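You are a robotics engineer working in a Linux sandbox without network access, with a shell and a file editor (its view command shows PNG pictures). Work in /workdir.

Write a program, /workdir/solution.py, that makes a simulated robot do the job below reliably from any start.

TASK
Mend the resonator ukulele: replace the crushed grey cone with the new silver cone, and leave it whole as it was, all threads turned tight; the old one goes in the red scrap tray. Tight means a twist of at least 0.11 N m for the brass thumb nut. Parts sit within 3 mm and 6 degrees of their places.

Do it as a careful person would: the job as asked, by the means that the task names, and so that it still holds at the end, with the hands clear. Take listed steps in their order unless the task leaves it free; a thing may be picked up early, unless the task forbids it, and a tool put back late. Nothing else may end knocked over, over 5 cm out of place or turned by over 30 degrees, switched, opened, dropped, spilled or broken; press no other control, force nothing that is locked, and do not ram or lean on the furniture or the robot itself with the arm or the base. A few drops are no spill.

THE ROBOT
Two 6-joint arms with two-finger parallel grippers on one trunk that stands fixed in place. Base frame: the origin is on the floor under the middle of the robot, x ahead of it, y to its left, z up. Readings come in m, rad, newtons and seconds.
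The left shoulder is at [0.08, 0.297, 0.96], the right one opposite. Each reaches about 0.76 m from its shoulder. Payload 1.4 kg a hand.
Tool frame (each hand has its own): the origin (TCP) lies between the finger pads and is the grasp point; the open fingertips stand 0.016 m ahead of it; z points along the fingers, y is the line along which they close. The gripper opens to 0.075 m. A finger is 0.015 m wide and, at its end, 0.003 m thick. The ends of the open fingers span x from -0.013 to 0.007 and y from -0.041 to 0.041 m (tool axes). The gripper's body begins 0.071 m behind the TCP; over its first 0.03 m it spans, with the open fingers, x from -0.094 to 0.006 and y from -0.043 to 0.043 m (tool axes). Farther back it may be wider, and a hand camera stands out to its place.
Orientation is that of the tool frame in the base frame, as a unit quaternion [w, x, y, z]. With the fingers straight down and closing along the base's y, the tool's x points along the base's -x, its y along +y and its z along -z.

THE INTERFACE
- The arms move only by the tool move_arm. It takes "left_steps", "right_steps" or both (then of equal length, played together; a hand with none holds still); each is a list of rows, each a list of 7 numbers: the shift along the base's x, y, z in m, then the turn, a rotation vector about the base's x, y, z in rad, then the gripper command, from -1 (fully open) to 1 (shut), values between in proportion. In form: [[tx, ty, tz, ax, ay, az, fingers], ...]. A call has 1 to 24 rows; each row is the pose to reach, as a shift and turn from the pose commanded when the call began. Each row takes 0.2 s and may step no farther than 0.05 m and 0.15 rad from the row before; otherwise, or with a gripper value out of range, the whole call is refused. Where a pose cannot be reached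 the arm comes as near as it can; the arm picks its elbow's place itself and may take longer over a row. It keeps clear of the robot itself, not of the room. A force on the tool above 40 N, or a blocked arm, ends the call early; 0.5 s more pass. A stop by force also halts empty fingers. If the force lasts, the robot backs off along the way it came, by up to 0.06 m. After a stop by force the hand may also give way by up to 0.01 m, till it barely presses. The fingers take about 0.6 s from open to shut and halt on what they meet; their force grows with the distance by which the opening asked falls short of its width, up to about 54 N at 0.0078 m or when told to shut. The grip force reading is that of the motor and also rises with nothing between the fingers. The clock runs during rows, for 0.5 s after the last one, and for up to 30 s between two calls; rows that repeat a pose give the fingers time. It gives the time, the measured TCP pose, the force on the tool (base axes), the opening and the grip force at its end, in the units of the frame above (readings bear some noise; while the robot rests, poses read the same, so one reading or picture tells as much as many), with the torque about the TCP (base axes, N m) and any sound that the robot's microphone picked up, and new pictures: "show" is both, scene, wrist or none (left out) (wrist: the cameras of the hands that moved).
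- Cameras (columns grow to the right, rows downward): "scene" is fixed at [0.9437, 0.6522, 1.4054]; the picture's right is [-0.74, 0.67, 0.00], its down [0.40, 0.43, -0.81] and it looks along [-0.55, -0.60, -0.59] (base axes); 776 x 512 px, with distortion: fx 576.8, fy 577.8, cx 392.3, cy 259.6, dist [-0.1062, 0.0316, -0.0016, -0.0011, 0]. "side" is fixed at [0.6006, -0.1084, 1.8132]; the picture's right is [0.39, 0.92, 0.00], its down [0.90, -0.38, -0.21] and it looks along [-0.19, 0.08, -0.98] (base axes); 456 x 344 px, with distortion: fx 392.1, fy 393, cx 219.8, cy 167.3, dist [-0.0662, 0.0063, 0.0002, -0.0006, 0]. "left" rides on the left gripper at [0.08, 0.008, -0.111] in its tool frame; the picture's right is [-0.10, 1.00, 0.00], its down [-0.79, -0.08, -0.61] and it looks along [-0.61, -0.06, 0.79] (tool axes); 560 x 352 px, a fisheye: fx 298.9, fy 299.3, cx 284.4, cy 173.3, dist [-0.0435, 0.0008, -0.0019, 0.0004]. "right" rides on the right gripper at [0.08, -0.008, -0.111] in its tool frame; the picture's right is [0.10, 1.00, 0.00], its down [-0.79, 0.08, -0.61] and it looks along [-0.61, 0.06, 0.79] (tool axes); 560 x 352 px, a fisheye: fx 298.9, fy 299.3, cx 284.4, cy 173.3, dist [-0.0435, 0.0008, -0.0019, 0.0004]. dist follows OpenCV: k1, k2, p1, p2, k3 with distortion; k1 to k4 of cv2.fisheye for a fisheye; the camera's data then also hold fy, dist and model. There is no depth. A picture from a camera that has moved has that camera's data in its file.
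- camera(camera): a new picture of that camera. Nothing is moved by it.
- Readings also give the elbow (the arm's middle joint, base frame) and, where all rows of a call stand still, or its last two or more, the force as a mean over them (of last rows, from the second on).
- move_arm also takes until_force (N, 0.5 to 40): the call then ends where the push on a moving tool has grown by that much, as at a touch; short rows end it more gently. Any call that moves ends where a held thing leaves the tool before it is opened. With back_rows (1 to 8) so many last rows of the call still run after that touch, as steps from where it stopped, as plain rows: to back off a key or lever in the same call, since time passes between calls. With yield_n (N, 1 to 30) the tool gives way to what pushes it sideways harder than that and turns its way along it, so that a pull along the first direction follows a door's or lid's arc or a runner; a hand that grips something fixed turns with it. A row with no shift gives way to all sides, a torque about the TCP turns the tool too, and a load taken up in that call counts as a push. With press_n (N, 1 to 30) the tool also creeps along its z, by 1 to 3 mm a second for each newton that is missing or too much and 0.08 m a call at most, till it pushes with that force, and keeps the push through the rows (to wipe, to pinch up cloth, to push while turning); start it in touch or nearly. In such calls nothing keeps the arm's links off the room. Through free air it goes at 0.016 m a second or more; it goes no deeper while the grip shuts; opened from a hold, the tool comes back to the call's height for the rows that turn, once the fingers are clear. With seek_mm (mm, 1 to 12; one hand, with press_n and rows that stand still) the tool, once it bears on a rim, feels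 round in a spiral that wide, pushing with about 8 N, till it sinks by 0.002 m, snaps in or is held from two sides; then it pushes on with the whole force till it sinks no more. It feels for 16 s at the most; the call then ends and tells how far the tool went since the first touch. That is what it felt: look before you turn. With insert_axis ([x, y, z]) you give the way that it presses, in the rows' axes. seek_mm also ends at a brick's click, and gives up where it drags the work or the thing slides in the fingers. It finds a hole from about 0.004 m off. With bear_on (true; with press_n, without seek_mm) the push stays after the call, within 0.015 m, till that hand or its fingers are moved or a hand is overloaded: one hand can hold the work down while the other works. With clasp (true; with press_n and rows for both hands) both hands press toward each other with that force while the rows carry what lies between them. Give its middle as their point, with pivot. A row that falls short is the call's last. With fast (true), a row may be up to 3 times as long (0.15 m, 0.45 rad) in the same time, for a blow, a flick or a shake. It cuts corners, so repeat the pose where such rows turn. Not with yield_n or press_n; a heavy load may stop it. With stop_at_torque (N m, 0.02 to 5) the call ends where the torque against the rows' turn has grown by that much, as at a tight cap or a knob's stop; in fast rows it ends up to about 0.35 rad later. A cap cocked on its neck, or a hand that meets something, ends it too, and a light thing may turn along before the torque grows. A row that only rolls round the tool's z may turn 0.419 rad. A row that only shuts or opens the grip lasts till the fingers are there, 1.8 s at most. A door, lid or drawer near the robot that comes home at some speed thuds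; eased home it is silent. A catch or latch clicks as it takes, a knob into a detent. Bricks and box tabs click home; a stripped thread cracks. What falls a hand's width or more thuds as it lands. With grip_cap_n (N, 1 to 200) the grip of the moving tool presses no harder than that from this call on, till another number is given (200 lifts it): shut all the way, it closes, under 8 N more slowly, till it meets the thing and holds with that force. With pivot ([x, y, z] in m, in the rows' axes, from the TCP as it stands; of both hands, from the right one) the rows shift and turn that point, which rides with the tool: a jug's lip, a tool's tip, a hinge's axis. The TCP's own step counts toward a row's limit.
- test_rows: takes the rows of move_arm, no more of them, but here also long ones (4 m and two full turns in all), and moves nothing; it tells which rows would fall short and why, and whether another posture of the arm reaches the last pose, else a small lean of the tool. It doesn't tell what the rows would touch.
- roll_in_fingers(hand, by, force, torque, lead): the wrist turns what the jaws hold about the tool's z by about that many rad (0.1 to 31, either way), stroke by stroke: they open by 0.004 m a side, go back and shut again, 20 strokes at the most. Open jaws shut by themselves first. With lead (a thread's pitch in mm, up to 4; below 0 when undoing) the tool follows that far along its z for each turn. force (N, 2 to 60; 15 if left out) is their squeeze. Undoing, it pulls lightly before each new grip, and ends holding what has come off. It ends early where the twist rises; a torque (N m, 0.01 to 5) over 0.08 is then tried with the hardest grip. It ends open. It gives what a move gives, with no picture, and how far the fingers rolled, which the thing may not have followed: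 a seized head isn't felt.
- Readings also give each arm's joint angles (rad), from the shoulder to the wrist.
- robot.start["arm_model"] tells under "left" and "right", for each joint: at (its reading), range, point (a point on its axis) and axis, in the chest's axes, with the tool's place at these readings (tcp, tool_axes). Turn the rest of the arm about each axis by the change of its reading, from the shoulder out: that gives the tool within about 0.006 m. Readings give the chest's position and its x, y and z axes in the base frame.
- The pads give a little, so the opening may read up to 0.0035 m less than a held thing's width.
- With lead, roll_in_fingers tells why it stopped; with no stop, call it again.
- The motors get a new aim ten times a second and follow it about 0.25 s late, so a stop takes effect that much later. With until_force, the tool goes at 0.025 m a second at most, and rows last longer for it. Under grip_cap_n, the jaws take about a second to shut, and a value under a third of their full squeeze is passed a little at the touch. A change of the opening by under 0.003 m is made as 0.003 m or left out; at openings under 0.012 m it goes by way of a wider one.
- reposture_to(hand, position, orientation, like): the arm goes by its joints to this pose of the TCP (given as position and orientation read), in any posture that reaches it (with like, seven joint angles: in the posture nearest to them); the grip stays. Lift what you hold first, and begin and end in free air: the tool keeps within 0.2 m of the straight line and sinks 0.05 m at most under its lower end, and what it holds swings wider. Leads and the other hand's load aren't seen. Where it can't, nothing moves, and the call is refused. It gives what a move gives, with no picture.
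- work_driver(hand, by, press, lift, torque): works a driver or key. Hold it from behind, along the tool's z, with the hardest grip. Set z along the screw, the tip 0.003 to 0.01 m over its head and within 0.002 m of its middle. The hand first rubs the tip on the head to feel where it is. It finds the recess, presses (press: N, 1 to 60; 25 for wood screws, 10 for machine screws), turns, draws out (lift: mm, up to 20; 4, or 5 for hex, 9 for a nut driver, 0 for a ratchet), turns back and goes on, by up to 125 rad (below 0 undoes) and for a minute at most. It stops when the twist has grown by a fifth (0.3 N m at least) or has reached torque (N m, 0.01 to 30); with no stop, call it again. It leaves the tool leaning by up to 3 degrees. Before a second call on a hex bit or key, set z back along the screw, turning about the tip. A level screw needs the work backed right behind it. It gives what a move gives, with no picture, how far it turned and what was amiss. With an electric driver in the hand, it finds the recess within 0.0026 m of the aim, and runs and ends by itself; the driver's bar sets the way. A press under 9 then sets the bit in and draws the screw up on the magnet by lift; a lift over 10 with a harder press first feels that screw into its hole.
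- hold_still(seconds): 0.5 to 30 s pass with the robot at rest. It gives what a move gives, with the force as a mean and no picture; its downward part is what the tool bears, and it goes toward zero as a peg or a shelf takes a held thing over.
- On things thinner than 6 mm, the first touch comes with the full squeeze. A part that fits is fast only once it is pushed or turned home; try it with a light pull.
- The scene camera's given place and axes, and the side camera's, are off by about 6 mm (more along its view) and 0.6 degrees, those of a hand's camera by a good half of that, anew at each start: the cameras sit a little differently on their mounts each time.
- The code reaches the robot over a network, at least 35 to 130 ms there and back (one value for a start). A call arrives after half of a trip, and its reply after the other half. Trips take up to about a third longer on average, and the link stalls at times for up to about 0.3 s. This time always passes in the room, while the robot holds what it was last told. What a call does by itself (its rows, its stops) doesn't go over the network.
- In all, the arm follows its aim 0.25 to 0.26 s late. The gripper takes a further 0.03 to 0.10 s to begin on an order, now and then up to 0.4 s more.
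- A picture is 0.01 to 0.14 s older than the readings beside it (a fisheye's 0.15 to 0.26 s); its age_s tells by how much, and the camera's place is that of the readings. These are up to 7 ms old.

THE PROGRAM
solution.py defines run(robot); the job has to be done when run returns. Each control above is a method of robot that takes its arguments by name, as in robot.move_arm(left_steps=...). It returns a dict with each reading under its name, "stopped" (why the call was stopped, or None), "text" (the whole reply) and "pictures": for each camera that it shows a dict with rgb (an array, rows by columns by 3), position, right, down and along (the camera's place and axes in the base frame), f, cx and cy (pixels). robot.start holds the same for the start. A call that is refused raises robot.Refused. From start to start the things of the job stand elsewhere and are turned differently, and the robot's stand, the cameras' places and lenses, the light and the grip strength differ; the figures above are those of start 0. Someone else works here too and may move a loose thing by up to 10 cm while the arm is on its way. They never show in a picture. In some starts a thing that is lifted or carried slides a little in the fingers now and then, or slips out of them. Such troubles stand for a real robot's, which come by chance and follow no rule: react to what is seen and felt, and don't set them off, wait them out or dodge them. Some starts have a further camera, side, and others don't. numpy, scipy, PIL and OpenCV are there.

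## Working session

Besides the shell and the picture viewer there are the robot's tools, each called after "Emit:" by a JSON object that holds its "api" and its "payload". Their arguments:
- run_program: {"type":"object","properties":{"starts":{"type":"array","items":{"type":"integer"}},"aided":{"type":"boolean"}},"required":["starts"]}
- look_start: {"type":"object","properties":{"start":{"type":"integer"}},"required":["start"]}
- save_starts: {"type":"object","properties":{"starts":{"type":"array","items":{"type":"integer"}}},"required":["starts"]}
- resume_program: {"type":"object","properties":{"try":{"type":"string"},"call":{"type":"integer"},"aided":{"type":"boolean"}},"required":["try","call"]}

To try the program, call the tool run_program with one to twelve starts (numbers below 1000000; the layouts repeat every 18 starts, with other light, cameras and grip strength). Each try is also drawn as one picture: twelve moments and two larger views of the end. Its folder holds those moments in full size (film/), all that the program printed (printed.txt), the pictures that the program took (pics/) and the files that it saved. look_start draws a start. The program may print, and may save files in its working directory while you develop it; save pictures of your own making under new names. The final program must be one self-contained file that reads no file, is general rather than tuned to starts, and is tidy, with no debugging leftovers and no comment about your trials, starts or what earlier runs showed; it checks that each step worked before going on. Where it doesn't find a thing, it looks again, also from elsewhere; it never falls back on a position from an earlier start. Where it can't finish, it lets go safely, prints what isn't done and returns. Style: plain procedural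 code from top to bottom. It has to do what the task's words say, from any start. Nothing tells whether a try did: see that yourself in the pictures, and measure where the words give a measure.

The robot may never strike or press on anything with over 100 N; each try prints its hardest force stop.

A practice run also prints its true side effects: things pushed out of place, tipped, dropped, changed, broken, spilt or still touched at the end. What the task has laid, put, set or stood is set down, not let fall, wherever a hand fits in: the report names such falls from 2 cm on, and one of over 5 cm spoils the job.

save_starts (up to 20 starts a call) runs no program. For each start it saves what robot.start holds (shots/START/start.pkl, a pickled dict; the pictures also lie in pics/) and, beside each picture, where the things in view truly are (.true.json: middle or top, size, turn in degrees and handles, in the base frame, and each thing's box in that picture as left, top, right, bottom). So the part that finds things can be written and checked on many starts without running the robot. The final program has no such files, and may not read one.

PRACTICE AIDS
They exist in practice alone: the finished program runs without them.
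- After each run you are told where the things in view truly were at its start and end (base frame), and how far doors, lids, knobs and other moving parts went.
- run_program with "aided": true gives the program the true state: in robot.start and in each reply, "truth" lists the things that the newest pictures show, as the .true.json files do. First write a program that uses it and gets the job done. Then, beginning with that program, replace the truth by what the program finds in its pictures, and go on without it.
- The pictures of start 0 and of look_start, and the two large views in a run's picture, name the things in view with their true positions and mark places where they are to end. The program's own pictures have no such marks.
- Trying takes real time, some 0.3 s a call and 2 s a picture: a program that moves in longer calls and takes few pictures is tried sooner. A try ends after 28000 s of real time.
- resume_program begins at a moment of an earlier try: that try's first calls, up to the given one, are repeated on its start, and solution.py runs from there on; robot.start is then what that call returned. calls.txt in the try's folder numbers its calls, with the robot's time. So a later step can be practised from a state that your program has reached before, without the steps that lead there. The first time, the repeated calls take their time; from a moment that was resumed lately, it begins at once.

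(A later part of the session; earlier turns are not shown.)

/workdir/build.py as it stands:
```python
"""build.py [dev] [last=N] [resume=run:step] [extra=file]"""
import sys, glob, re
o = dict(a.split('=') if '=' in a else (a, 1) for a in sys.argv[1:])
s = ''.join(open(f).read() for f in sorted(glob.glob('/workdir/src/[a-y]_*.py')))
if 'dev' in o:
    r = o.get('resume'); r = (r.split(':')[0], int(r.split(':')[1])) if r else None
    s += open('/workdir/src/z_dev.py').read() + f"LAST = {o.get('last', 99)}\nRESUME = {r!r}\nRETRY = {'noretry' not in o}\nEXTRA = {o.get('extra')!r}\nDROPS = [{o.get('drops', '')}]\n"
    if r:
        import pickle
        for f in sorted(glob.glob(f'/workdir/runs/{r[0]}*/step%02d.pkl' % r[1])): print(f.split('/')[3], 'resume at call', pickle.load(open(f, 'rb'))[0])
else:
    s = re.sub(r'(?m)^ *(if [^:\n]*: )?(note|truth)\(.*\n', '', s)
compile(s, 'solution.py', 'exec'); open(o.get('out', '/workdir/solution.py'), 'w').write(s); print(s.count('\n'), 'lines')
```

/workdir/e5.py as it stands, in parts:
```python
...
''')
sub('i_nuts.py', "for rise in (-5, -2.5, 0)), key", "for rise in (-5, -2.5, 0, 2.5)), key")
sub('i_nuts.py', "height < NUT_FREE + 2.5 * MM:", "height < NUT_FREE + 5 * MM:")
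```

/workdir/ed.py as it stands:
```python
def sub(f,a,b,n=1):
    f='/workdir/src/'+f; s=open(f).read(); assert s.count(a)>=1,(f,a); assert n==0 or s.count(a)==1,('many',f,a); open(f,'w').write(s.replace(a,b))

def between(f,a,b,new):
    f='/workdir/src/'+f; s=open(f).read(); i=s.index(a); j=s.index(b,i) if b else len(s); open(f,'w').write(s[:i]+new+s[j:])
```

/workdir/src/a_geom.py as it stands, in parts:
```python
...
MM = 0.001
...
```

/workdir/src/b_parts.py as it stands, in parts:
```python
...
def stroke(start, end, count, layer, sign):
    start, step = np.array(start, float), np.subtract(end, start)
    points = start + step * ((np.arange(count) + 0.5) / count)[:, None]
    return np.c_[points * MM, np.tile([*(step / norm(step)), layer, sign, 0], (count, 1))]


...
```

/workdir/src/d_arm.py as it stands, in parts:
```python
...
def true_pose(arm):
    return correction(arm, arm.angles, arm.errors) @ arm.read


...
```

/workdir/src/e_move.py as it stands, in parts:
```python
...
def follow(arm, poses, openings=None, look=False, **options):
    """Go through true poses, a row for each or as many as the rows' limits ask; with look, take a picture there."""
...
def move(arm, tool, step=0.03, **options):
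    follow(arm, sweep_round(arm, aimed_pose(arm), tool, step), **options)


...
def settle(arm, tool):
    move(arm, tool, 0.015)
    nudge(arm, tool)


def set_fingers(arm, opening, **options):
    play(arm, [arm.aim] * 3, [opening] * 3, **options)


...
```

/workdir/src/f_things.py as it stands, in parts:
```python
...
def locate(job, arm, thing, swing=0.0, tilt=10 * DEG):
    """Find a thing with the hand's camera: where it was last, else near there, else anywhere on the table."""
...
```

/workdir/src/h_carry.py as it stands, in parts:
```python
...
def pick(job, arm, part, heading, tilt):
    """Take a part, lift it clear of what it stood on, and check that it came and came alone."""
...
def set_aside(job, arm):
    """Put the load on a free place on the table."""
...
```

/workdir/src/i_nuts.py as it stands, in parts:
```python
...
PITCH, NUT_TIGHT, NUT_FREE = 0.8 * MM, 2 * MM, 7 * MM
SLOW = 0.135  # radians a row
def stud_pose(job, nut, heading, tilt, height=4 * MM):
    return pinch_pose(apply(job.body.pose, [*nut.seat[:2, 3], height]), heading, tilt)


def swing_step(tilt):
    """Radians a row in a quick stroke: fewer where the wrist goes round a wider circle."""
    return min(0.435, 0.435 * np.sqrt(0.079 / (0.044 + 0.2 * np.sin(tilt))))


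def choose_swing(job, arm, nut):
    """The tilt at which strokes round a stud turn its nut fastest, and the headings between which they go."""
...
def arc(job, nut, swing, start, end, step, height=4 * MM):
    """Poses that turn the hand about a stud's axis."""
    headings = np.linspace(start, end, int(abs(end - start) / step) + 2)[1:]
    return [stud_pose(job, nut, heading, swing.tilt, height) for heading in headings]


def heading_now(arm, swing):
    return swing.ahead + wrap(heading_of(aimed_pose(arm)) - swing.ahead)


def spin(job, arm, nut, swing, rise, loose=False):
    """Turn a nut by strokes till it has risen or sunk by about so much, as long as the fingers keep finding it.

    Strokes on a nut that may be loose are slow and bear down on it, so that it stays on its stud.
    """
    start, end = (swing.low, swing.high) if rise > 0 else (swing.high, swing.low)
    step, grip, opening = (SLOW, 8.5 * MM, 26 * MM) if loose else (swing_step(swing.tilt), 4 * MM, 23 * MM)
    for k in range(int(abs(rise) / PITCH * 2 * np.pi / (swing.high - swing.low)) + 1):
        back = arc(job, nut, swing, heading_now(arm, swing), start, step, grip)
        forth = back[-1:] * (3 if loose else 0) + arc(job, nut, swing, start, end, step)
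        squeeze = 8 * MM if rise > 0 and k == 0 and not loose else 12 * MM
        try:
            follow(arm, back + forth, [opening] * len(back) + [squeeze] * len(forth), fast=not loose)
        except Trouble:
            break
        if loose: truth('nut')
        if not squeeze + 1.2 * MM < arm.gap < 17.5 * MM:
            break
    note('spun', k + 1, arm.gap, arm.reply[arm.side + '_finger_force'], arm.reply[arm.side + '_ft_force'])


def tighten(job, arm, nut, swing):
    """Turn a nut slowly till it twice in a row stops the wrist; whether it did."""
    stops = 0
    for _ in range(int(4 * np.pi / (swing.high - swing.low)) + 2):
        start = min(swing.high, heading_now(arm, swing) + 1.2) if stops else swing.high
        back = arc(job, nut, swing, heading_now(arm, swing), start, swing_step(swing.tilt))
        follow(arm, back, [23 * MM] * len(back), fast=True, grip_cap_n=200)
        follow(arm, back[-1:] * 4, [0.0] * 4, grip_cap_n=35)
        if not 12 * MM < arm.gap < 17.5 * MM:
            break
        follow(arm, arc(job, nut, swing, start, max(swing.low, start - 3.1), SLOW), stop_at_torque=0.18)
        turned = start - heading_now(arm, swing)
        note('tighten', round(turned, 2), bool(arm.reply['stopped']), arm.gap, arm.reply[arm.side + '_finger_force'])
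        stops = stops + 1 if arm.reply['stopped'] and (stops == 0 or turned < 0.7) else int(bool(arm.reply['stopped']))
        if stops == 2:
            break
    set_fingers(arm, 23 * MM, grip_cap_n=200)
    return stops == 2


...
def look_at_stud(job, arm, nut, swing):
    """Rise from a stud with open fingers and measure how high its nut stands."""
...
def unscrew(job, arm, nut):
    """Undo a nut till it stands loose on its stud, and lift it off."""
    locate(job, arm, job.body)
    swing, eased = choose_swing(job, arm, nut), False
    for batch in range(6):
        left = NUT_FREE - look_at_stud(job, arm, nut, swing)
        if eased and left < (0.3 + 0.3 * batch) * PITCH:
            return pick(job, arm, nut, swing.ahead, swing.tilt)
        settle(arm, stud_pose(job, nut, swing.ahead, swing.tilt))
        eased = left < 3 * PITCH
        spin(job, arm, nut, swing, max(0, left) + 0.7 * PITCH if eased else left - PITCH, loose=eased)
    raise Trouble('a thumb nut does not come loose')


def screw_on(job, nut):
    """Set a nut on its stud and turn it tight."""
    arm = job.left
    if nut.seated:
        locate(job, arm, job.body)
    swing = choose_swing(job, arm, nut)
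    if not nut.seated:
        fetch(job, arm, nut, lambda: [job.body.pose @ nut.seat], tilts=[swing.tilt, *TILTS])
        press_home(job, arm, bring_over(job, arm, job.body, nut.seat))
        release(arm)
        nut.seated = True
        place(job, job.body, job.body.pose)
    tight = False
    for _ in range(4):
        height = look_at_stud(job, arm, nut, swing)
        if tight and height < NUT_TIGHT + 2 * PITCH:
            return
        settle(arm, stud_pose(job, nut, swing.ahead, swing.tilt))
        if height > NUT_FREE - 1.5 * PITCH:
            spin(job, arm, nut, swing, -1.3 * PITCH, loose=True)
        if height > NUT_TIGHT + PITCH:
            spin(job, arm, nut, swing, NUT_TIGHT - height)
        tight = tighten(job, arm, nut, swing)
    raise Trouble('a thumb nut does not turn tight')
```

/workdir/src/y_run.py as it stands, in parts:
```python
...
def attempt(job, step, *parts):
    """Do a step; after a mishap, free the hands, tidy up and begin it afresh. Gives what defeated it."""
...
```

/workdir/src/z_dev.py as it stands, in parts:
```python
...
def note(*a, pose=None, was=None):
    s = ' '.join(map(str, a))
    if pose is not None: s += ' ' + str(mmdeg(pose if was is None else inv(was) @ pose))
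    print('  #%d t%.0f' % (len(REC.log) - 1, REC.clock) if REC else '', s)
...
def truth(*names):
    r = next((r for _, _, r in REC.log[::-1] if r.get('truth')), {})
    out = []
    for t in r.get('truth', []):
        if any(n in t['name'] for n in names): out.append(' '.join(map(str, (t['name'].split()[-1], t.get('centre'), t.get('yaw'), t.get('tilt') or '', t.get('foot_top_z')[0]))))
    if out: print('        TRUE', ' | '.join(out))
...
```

```bash
cd /workdir; python3 - <<'E'
from ed import *
between('i_nuts.py','def spin(','def tighten(','''def strokes(swing, rise):
    """The headings from and to which a nut is turned to make it rise or sink so far, once for each stroke."""
    ends = (swing.low, swing.high) if rise > 0 else (swing.high, swing.low)
    return [ends] * (int(abs(rise) / PITCH * 2 * np.pi / (swing.high - swing.low)) + 1)


def spin(job, arm, nut, swing, rise):
    """Run a nut along its thread by quick strokes, as long as the fingers keep finding it."""
    for k, (start, end) in enumerate(strokes(swing, rise)):
        back = arc(job, nut, swing, heading_now(arm, swing), start, swing_step(swing.tilt))
        forth = arc(job, nut, swing, start, end, swing_step(swing.tilt))
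        squeeze = 8 * MM if rise > 0 and k == 0 else 12 * MM
        with suppress(Trouble):
            follow(arm, back + forth, [23 * MM] * len(back) + [squeeze] * len(forth), fast=True)
        if arm.reply['stopped'] or not squeeze + 1.2 * MM < arm.gap < 17.5 * MM:
            break
    note('spun', k + 1, arm.gap, arm.reply[arm.side + '_finger_force'], arm.reply[arm.side + '_ft_force'])


def ease(job, arm, nut, swing, rise):
    """Turn a nut that may be loose on its stud: slowly, bearing down on it, and at rest while the fingers move."""
    for start, end in strokes(swing, rise):
        back = arc(job, nut, swing, heading_now(arm, swing), start, SLOW)
        follow(arm, back + back[-1:] * 4, [26 * MM] * (len(back) + 1) + [12 * MM] * 3)
        note('ease', arm.gap, arm.reply[arm.side + '_ft_force'], pose=true_pose(arm), was=back[-1])
        if not 13.2 * MM < arm.gap < 17.5 * MM:
            break
        with suppress(Trouble):
            follow(arm, arc(job, nut, swing, start, end, SLOW, 0.5 * MM))
        note('eased', arm.gap, arm.reply[arm.side + '_ft_force'], pose=true_pose(arm), was=stud_pose(job, nut, end, swing.tilt))
        set_fingers(arm, 26 * MM)
        truth('nut')


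''')
sub('i_nuts.py','''        spin(job, arm, nut, swing, max(0, left) + 0.7 * PITCH if eased else left - PITCH, loose=eased)
''','''        if eased:
            ease(job, arm, nut, swing, max(0, left) + 0.7 * PITCH)
        else:
            spin(job, arm, nut, swing, left - PITCH)
''')
sub('i_nuts.py',"spin(job, arm, nut, swing, -1.3 * PITCH, loose=True)","ease(job, arm, nut, swing, -1.3 * PITCH)")
E
cat > x6.py <<'E'
print('STEP 2 extra'); arm=job.left; nut=job.nuts[1]
locate(job, arm, job.body)
swing = choose_swing(job, arm, nut)
left = NUT_FREE - look_at_stud(job, arm, nut, swing)
settle(arm, stud_pose(job, nut, swing.ahead, swing.tilt))
spin(job, arm, nut, swing, left - PITCH)
left = NUT_FREE - look_at_stud(job, arm, nut, swing)
settle(arm, stud_pose(job, nut, swing.ahead, swing.tilt))
ease(job, arm, nut, swing, left + 3 * PITCH)
left = NUT_FREE - look_at_stud(job, arm, nut, swing)
pick(job, arm, nut, swing.ahead, swing.tilt); set_aside(job, arm)
print('STEP 11 extra'); print(attempt(job, screw_on, job.nuts[1]))
E
python3 build.py dev resume=039_start52:2 last=1 extra=x6.py
```

```text
039_start52 resume at call 53
1764 lines
```

Emit:
{"api": "resume_program", "payload": {"try": "039_start52", "call": 53, "aided": true}}

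```text
start 52: the program ran to its end; ended at 616 s after 164 calls; force stops 0; side effects: none; picture: runs/042_start52/film.png
truly, at the start (base frame, m): teal resonator ukulele body middle [0.527, 0.084, 0.774], turned -99.0 degrees; new silver cone middle [0.256, 0.408, 0.758], turned -109.0 degrees; round wooden bridge middle [0.533, 0.121, 0.813], turned -99.0 degrees; silver cover plate middle [0.533, 0.121, 0.813], turned -99.0 degrees; brass thumb nut middle [0.546, 0.205, 0.805], turned -99.0 degrees; brass thumb nut middle [0.589, 0.057, 0.805], turned -99.0 degrees; brass thumb nut middle [0.46, 0.077, 0.805], turned -99.0 degrees; crushed grey cone middle [0.533, 0.121, 0.792], turned -99.0 degrees; scrap top [0.301, -0.193, 0.744], turned -88.0 degrees; red scrap tray middle [0.301, -0.193, 0.754], turned -88.0 degrees; brass baseplate middle [0.45, -0.152, 0.747], turned -90.0 degrees; wound coil middle [0.535, -0.143, 0.746], turned -90.0 degrees; wound coil middle [0.593, -0.143, 0.746], turned -90.0 degrees
truly, at the end (base frame, m): teal resonator ukulele body middle [0.532, 0.084, 0.774], turned -97.0 degrees; new silver cone middle [0.256, 0.408, 0.758], turned -109.0 degrees; round wooden bridge middle [0.536, 0.122, 0.813], turned -97.0 degrees; silver cover plate middle [0.536, 0.122, 0.813], turned -97.0 degrees; brass thumb nut middle [0.412, 0.197, 0.744], turned -134.0 degrees; brass thumb nut middle [0.594, 0.059, 0.805], turned 27.0 degrees; brass thumb nut middle [0.465, 0.076, 0.805], turned -97.0 degrees; crushed grey cone middle [0.536, 0.122, 0.792], turned -97.0 degrees; scrap top [0.301, -0.193, 0.744], turned -88.0 degrees; wound coil middle [0.593, -0.143, 0.746], turned -90.0 degrees; wound coil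 middle [0.535, -0.143, 0.746], turned -90.0 degrees; cream pickup cover middle [0.67, -0.148, 0.752], turned -90.0 degrees; ukulele neck leaflet middle [0.827, 0.148, 0.873], turned -90.0 degrees; steel pole piece middle [0.434, -0.441, 0.759], turned -90.0 degrees; steel pole piece middle [0.434, -0.475, 0.759], turned -90.0 degrees; steel pole piece middle [0.434, -0.509, 0.759], turned -90.0 degrees
END call 53 t 0 real 0
```

```bash
cd /workdir; W=200 ./nt 042_start52 | grep -v 'sight body' | sed -E 's/TRUE.*(nut \[0\.(58|59|6)[^|]*).*/   T \1/' | awk '/   T /{printf " %s", $0; next}{printf "\n%s",$0}' | cut -c1-170 | head -110
```

```text
resumed from /workdir/runs/039_start52 0.0007348469228349631
END call 53 t 0 real 0
STEP 2 extra
  #54 t180 swing 40 -48 48
  #55 t182 nut height 0.95 42 2.0            T nut [0.589, 0.057, 0.805] -99.0  0.8 
  #77 t246 spun 20 0.0147 15.7 [0.4, 1.0, 3.8]
  #80 t251 nut height 0.93 41 5.5            T nut [0.591, 0.058, 0.809] 129.0  0.804 
  #83 t257 ease 0.0144 [-2.0, -0.4, 0.7] [-2.   0.1 -0.6  0.1  0.2 -0.2]
  #84 t260 eased 0.0144 [-1.4, -0.2, 8.0] [-0.2  0.1 -1.   0.1  0.1  0.7]            T nut [0.591, 0.058, 0.809] -136.0  0.804 
  #86 t266 ease 0.0144 [1.1, 0.0, 3.8] [-1.  -1.1  0.1 -0.  -0.4 -0.1]
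  #87 t270 eased 0.0144 [-4.6, 1.5, 2.6] [ 0.8  0.4 -0.7  0.3  0.1  0.4]            T nut [0.591, 0.058, 0.809] -44.0  0.805 
  #89 t276 ease 0.0144 [-1.3, 0.8, 2.1] [-1.  -0.3 -0.2 -0.   0.2 -0.3]
  #90 t279 eased 0.0144 [-3.4, 1.3, 4.6] [ 1.1 -0.  -0.5  0.1  0.1  0.5]            T nut [0.591, 0.058, 0.809] 46.0  0.805 
  #92 t285 ease 0.0144 [2.2, 0.5, 2.8] [-0.3 -0.3 -0.4  0.1  0.3 -0.2]
  #93 t288 eased 0.0144 [-1.4, -0.6, 7.5] [ 0.8  0.1 -0.7  0.   0.2  0.9]            T nut [0.591, 0.058, 0.809] 135.0  0.805 
  #95 t294 ease 0.0144 [-3.3, 1.5, 0.4] [-1.7  0.1 -0.4  0.   0.1 -0.2]
  #96 t298 eased 0.0144 [-3.6, 0.8, 5.1] [ 0.   0.3 -0.4  0.1  0.1  0.5]            T nut [0.591, 0.058, 0.81] -134.0  0.805 
  #98 t304 ease 0.0144 [0.8, -0.7, 2.5] [-2.  -0.1 -0.4  0.1 -0.5 -0.3]
  #99 t307 eased 0.0144 [-2.5, -0.5, 7.9] [-0.9 -0.2 -0.4  0.2  0.1  0.5]            T nut [0.591, 0.058, 0.81] -44.0  0.805 
  #101 t313 ease 0.0144 [0.4, 0.2, 2.8] [-1.6 -0.2 -0.9 -0.   0.  -0.1]
  #102 t316 eased 0.0144 [-0.4, -1.7, 7.6] [-0.4  0.5 -1.1 -0.1 -0.1  0.6]            T nut [0.591, 0.058, 0.81] 46.0  0.805 
  #104 t322 ease 0.0147 [1.2, -0.8, 1.2] [ 0.6  0.1 -0.1 -0.   0.1 -0.3]
  #105 t326 eased 0.0144 [-2.7, 0.9, 4.1] [ 2.   0.  -0.8  0.4  0.6  0.7]            T nut [0.591, 0.058, 0.81] 142.0  0.805 
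  #107 t331 ease 0.0147 [-0.1, -0.1, 3.6] [-2.3  0.  -0.7  0.   0.1 -0.2]
  #108 t335 eased 0.0141 [-2.2, 2.0, 2.0] [ 0.7  0.5  0.2 -0.   0.4  0.5]            T nut [0.591, 0.058, 0.81] -133.0  0.805 
  #110 t341 ease 0.0147 [-0.4, -0.3, 0.4] [-0.3 -0.3  0.1 -0.   0.1 -0.3]
  #111 t344 eased 0.0144 [-1.5, -0.1, 0.9] [ 3.  -0.9 -0.3  0.6  0.6  0.3]            T nut [0.591, 0.058, 0.81] -43.0  0.805 
  #113 t350 ease 0.0144 [2.0, 0.5, 4.0] [-2.3 -0.3 -1.  -0.  -0.3 -0.3]
  #114 t353 eased 0.0144 [-1.7, 0.1, 4.8] [-0.4  0.2 -1.4  0.4 -0.1  0.5]            T nut [0.591, 0.058, 0.81] 47.0  0.805 
  #116 t359 ease 0.0144 [0.0, 0.3, 1.3] [-0.8 -0.1 -1.1 -0.1 -0.1 -0.2]
  #117 t362 eased 0.0144 [-2.6, -0.2, 5.1] [ 1.2  0.4 -0.7  0.4  0.7  0.5]            T nut [0.591, 0.058, 0.81] 133.0  0.805 
  #119 t368 ease 0.0144 [1.7, 0.0, 2.5] [-1.9 -0.6 -0.   0.2 -0.4 -0.1]
  #120 t372 eased 0.0144 [-3.2, 1.8, 2.5] [ 0.4  0.3 -0.5  0.2  0.3  0.7]            T nut [0.591, 0.058, 0.81] -133.0  0.805 
  #122 t378 ease 0.0144 [-0.6, 0.3, 0.8] [-0.9 -0.4 -0.3 -0.1  0.2 -0.2]
  #123 t381 eased 0.0144 [0.3, -1.1, 5.6] [ 0.5  0.1 -0.7  0.2  0.2  0.3]            T nut [0.592, 0.058, 0.81] -43.0  0.805 
  #125 t387 ease 0.0147 [-1.2, -0.1, 0.2] [-0.1  0.4 -1.1  0.  -0.  -0.3]
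  #126 t390 eased 0.0144 [-0.6, -0.6, 5.8] [ 1.3  0.1 -0.2  0.4  0.1  0.7]            T nut [0.592, 0.058, 0.81] 47.0  0.805 
  #128 t397 ease 0.0147 [1.1, -0.1, 2.6] [-2.  -0.2 -0.7 -0.  -0.4 -0.1]
  #129 t400 eased 0.0144 [-4.1, 2.1, 4.3] [-0.5 -0.2 -0.5  0.   0.2  0.5]            T nut [0.592, 0.058, 0.81] 137.0  0.805 
  #131 t406 ease 0.0147 [2.0, -0.8, 1.1] [-0.2  0.2  0.  -0.1 -0.1 -0.2]
  #132 t409 eased 0.0144 [-1.5, -0.1, 4.4] [ 1.  -0.5 -0.3  0.3  0.4  0.2]            T nut [0.592, 0.058, 0.81] -131.0  0.805 
  #134 t415 ease 0.0147 [1.9, -0.2, 2.9] [-2.   0.1 -1.   0.1 -0.4 -0.1]
  #135 t419 eased 0.0144 [-1.9, -0.4, 3.5] [ 0.1  0.1 -0.6  0.5 -0.1  0.4]            T nut [0.592, 0.058, 0.81] -44.0  0.805 
  #137 t425 ease 0.0144 [0.6, 0.6, 2.7] [-1.5  0.2 -0.8  0.   0.1 -0.2]
  #138 t428 eased 0.0144 [-2.6, 0.2, 4.9] [-0.   0.  -0.8  0.3  0.   0.5]            T nut [0.592, 0.058, 0.81] 47.0  0.805 
  #142 t434 nut height 0.95 42 6.7            T nut [0.592, 0.058, 0.81] 46.0  0.805 
  #146 t439 shut thumb nut 0.0138 40.6 [ 0.1 -0.5  0.4  0.  -0.  -0. ]            T nut [0.591, 0.058, 0.817] 46.0  0.812 
  #147 t440 lifted [  0.2  -0.4   7.7   0.    0.4 163.9]
  #147 t440 held thumb nut 0.73 32 [ 0.2  3.3 -0.   0.1 -0.  -0. ]
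  #148 t444 held thumb nut 0.82 36 [ 0.1 -0.2  0.  -0.2  0.   0. ]
  #148 t444 spot thumb nut 57 of 57 green 57
        TRUE nut [0.416, 0.024, 0.744] 33.0  0.74 | nut [0.462, 0.077, 0.805] -98.0  0.8
  #151 t449 sight thumb nut 1.0 44 [-0.3 -4.2 -0.3  0.   0.  -0. ]
STEP 11 extra
  #151 t449 swing 40 -48 48
  #151 t449 grip left thumb nut swing 0 tilt 40 spare 1 [606.7  57.1 807.3   0.2  -0.3 -98.3]
  #152 t451 sight thumb nut 1.0 44 [-2.   0.7 -0.2 -0.  -0.   0. ]
  #152 t451 grip left thumb nut swing 0 tilt 40 spare 1 [606.7  57.1 807.3   0.2  -0.3 -98.3]
  #153 t453 sight thumb nut 1.0 44 [ 2.1  0.4 -1.1  0.1 -0.   0. ]
  #156 t457 shut thumb nut 0.0138 40.2 [-0.8 -0.4  0.3 -0.  -0.1  0.4]
        TRUE nut [0.415, 0.025, 0.758] 32.0  0.753 | nut [0.462, 0.077, 0.805] -98.0  0.8
  #157 t458 held thumb nut 0.77 34 [-0.1 -5.2  0.  -0.3 -0.   0. ]
  #158 t461 held thumb nut 0.84 37 [-0.  -0.4  0.  -0.3  0.  -0. ]
  #160 t463 held thumb nut 0.84 37 [ 0.1 -0.2  0.  -0.1  0.1  0. ]
  #160 t463 held thumb nut 0.84 37 [-0.  -0.   0.  -0.1  0.1 -0. ]
  #160 t463 OFF [0.1, -0.2, 0.2] [ 0.9  0.7 17.   0.3  0.1  0.1]
  #161 t466 held thumb nut 0.86 38 [-0.1  0.1  0.  -0.1 -0.1  0. ]
  #161 t466 OFF [-0.5, 0.3, 0.2] [0.8 0.3 8.4 0.5 0.  0.1]
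  #162 t467 held thumb nut 0.82 36 [ 0.   0.   0.  -0.1 -0.1 -0. ]
  #162 t467 OFF [-1.9, 0.5, 0.7] [ 2.3 -0.2  7.   0.3 -0.   0.2]
  #163 t469 held thumb nut 0.82 36 [ 0.  -0.   0.  -0.1 -0.1  0. ]
  #163 t469 OFF [-0.2, 1.0, 0.8] [ 3.2 -0.5  6.3  0.1 -0.1  0.3]
  #164 t471 held thumb nut 0.84 37 [-0.2  0.3  0.   0.  -0.1  0. ]
  #164 t471 OFF [-0.4, -1.0, 2.7] [ 3.5 -2.2  1.4 -0.3 -0.1  0.3]
  #164 t471 held thumb nut 0.89 39 [-0.1  0.4 -0.   0.2 -0.   0. ]
  #164 t471 OFF [-0.4, -1.0, 2.7] [ 3.5  2.6  3.  -0.1 -0.2  0.3]
  #165 t477 held thumb nut 0.8 35 [ 0.  -0.2 -0.   0.1 -0.1  0. ]
  #165 t477 OFF [0.3, 0.4, 1.7] [ 3.  -1.6  3.  -0.7 -0.4  0.1]
  #166 t483 held thumb nut 0.86 38 [ 0.2  0.3 -0.   0.2 -0.  -0. ]
  #166 t483 OFF [1.5, -0.7, 0.5] [-0.   0.6 -0.3 -0.1 -0.2  0.1]
  #167 t485 held thumb nut 0.86 38 [ 0.1  0.  -0.   0.2 -0.  -0. ]
  #167 t485 OFF [-1.9, 0.9, 6.6] [ 0.   0.6 -0.3  0.1 -0.3  0.1]            T nut [0.591, 0.058, 0.81] 44.0  0.805             T nut [0.591, 0.058, 0.81] 44.0  0.805 
  #170 t489 nut height 0.93 41 6.6            T nut [0.591, 0.058, 0.81] 44.0  0.805 
  #173 t495 ease 0.0144 [-1.5, 1.6, 0.5] [-1.8 -1.5 -0.4  0.4  0.1 -0.3]
  #174 t499 eased 0.0144 [0.0, -0.1, 5.0] [-1.2 -1.1  2.9  0.3 -0.1 -0.4]            T nut [0.591, 0.058, 0.81] -50.0  0.805 
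  #176 t505 ease 0.0144 [1.4, -1.3, 1.8] [-1.6 -1.2 -0.9  0.3 -0.3 -0.1]
  #177 t508 eased 0.0144 [-1.1, -1.3, 1.3] [ 0.2 -2.   3.3  0.3 -0.  -0.6]            T nut [0.591, 0.058, 0.809] -140.0  0.805 
  #179 t514 ease 0.0144 [-2.8, 1.5, 0.0] [-0.2 -1.9 -0.   0.3 -0.1  0.1]
  #180 t518 eased 0.0144 [-3.5, -0.9, 0.2] [-1.4  0.   2.9 -0.3 -0.3 -0.1]            T nut [0.591, 0.058, 0.809] 129.0  0.805 
  #182 t524 ease 0.0144 [-1.8, 1.2, 0.0] [-1.  -1.8 -0.5  0.3  0.  -0. ]
  #183 t527 eased 0.0144 [0.3, -0.5, 3.4] [-0.3 -1.5  3.3  0.3 -0.1 -0.3]            T nut [0.591, 0.058, 0.809] 40.0  0.804 
  #185 t533 ease 0.0144 [0.9, -1.1, 2.2] [-1.8 -1.1 -0.7  0.5 -0.  -0.2]
  #186 t536 eased 0.0144 [0.7, -1.5, 3.6] [-2.9 -0.1  1.9 -0.1 -0.7  0. ]            T nut [0.591, 0.058, 0.809] -51.0  0.804 
  #207 t600 REPLY stopped in row 12 (left hand): the held thing left the tool; the commanded pose is now the measured one ['stopped in row 12 (left hand): the held thing 
  #207 t600 raised: stopped in row 12 (left hand): the held thing left the tool; the commanded pose is now the measured one
  #207 t600 spun 20 0.012 0.0 [-1.1, 0.2, 1.5]
  #210 t605 REPLY stopped in row 3 (left hand): the torque grew by the amount asked; the commanded pose is now the measured one ['stopped in row 3 (left hand): the torque
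  #210 t605 tighten 0.31 True 0.0138 29.3
  #213 t610 REPLY stopped in row 4 (left hand): the torque grew by the amount asked; the commanded pose is now the measured one ['stopped in row 4 (left hand): the torque
  #213 t610 tighten 0.34 True 0.0141 29.0
  #217 t616 nut height 0.98 43 2.1            T nut [0.594, 0.059, 0.805] 27.0  0.8 
None
```

```bash
cd /workdir; python3 - <<'E'
from ed import *
sub('i_nuts.py','''            ease(job, arm, nut, swing, -1.3 * PITCH)
''','''            ease(job, arm, nut, swing, -1.3 * PITCH)
            height -= PITCH
''')
E
cp -r src src_bak_042; python3 build.py dev
```

```text
1765 lines
```

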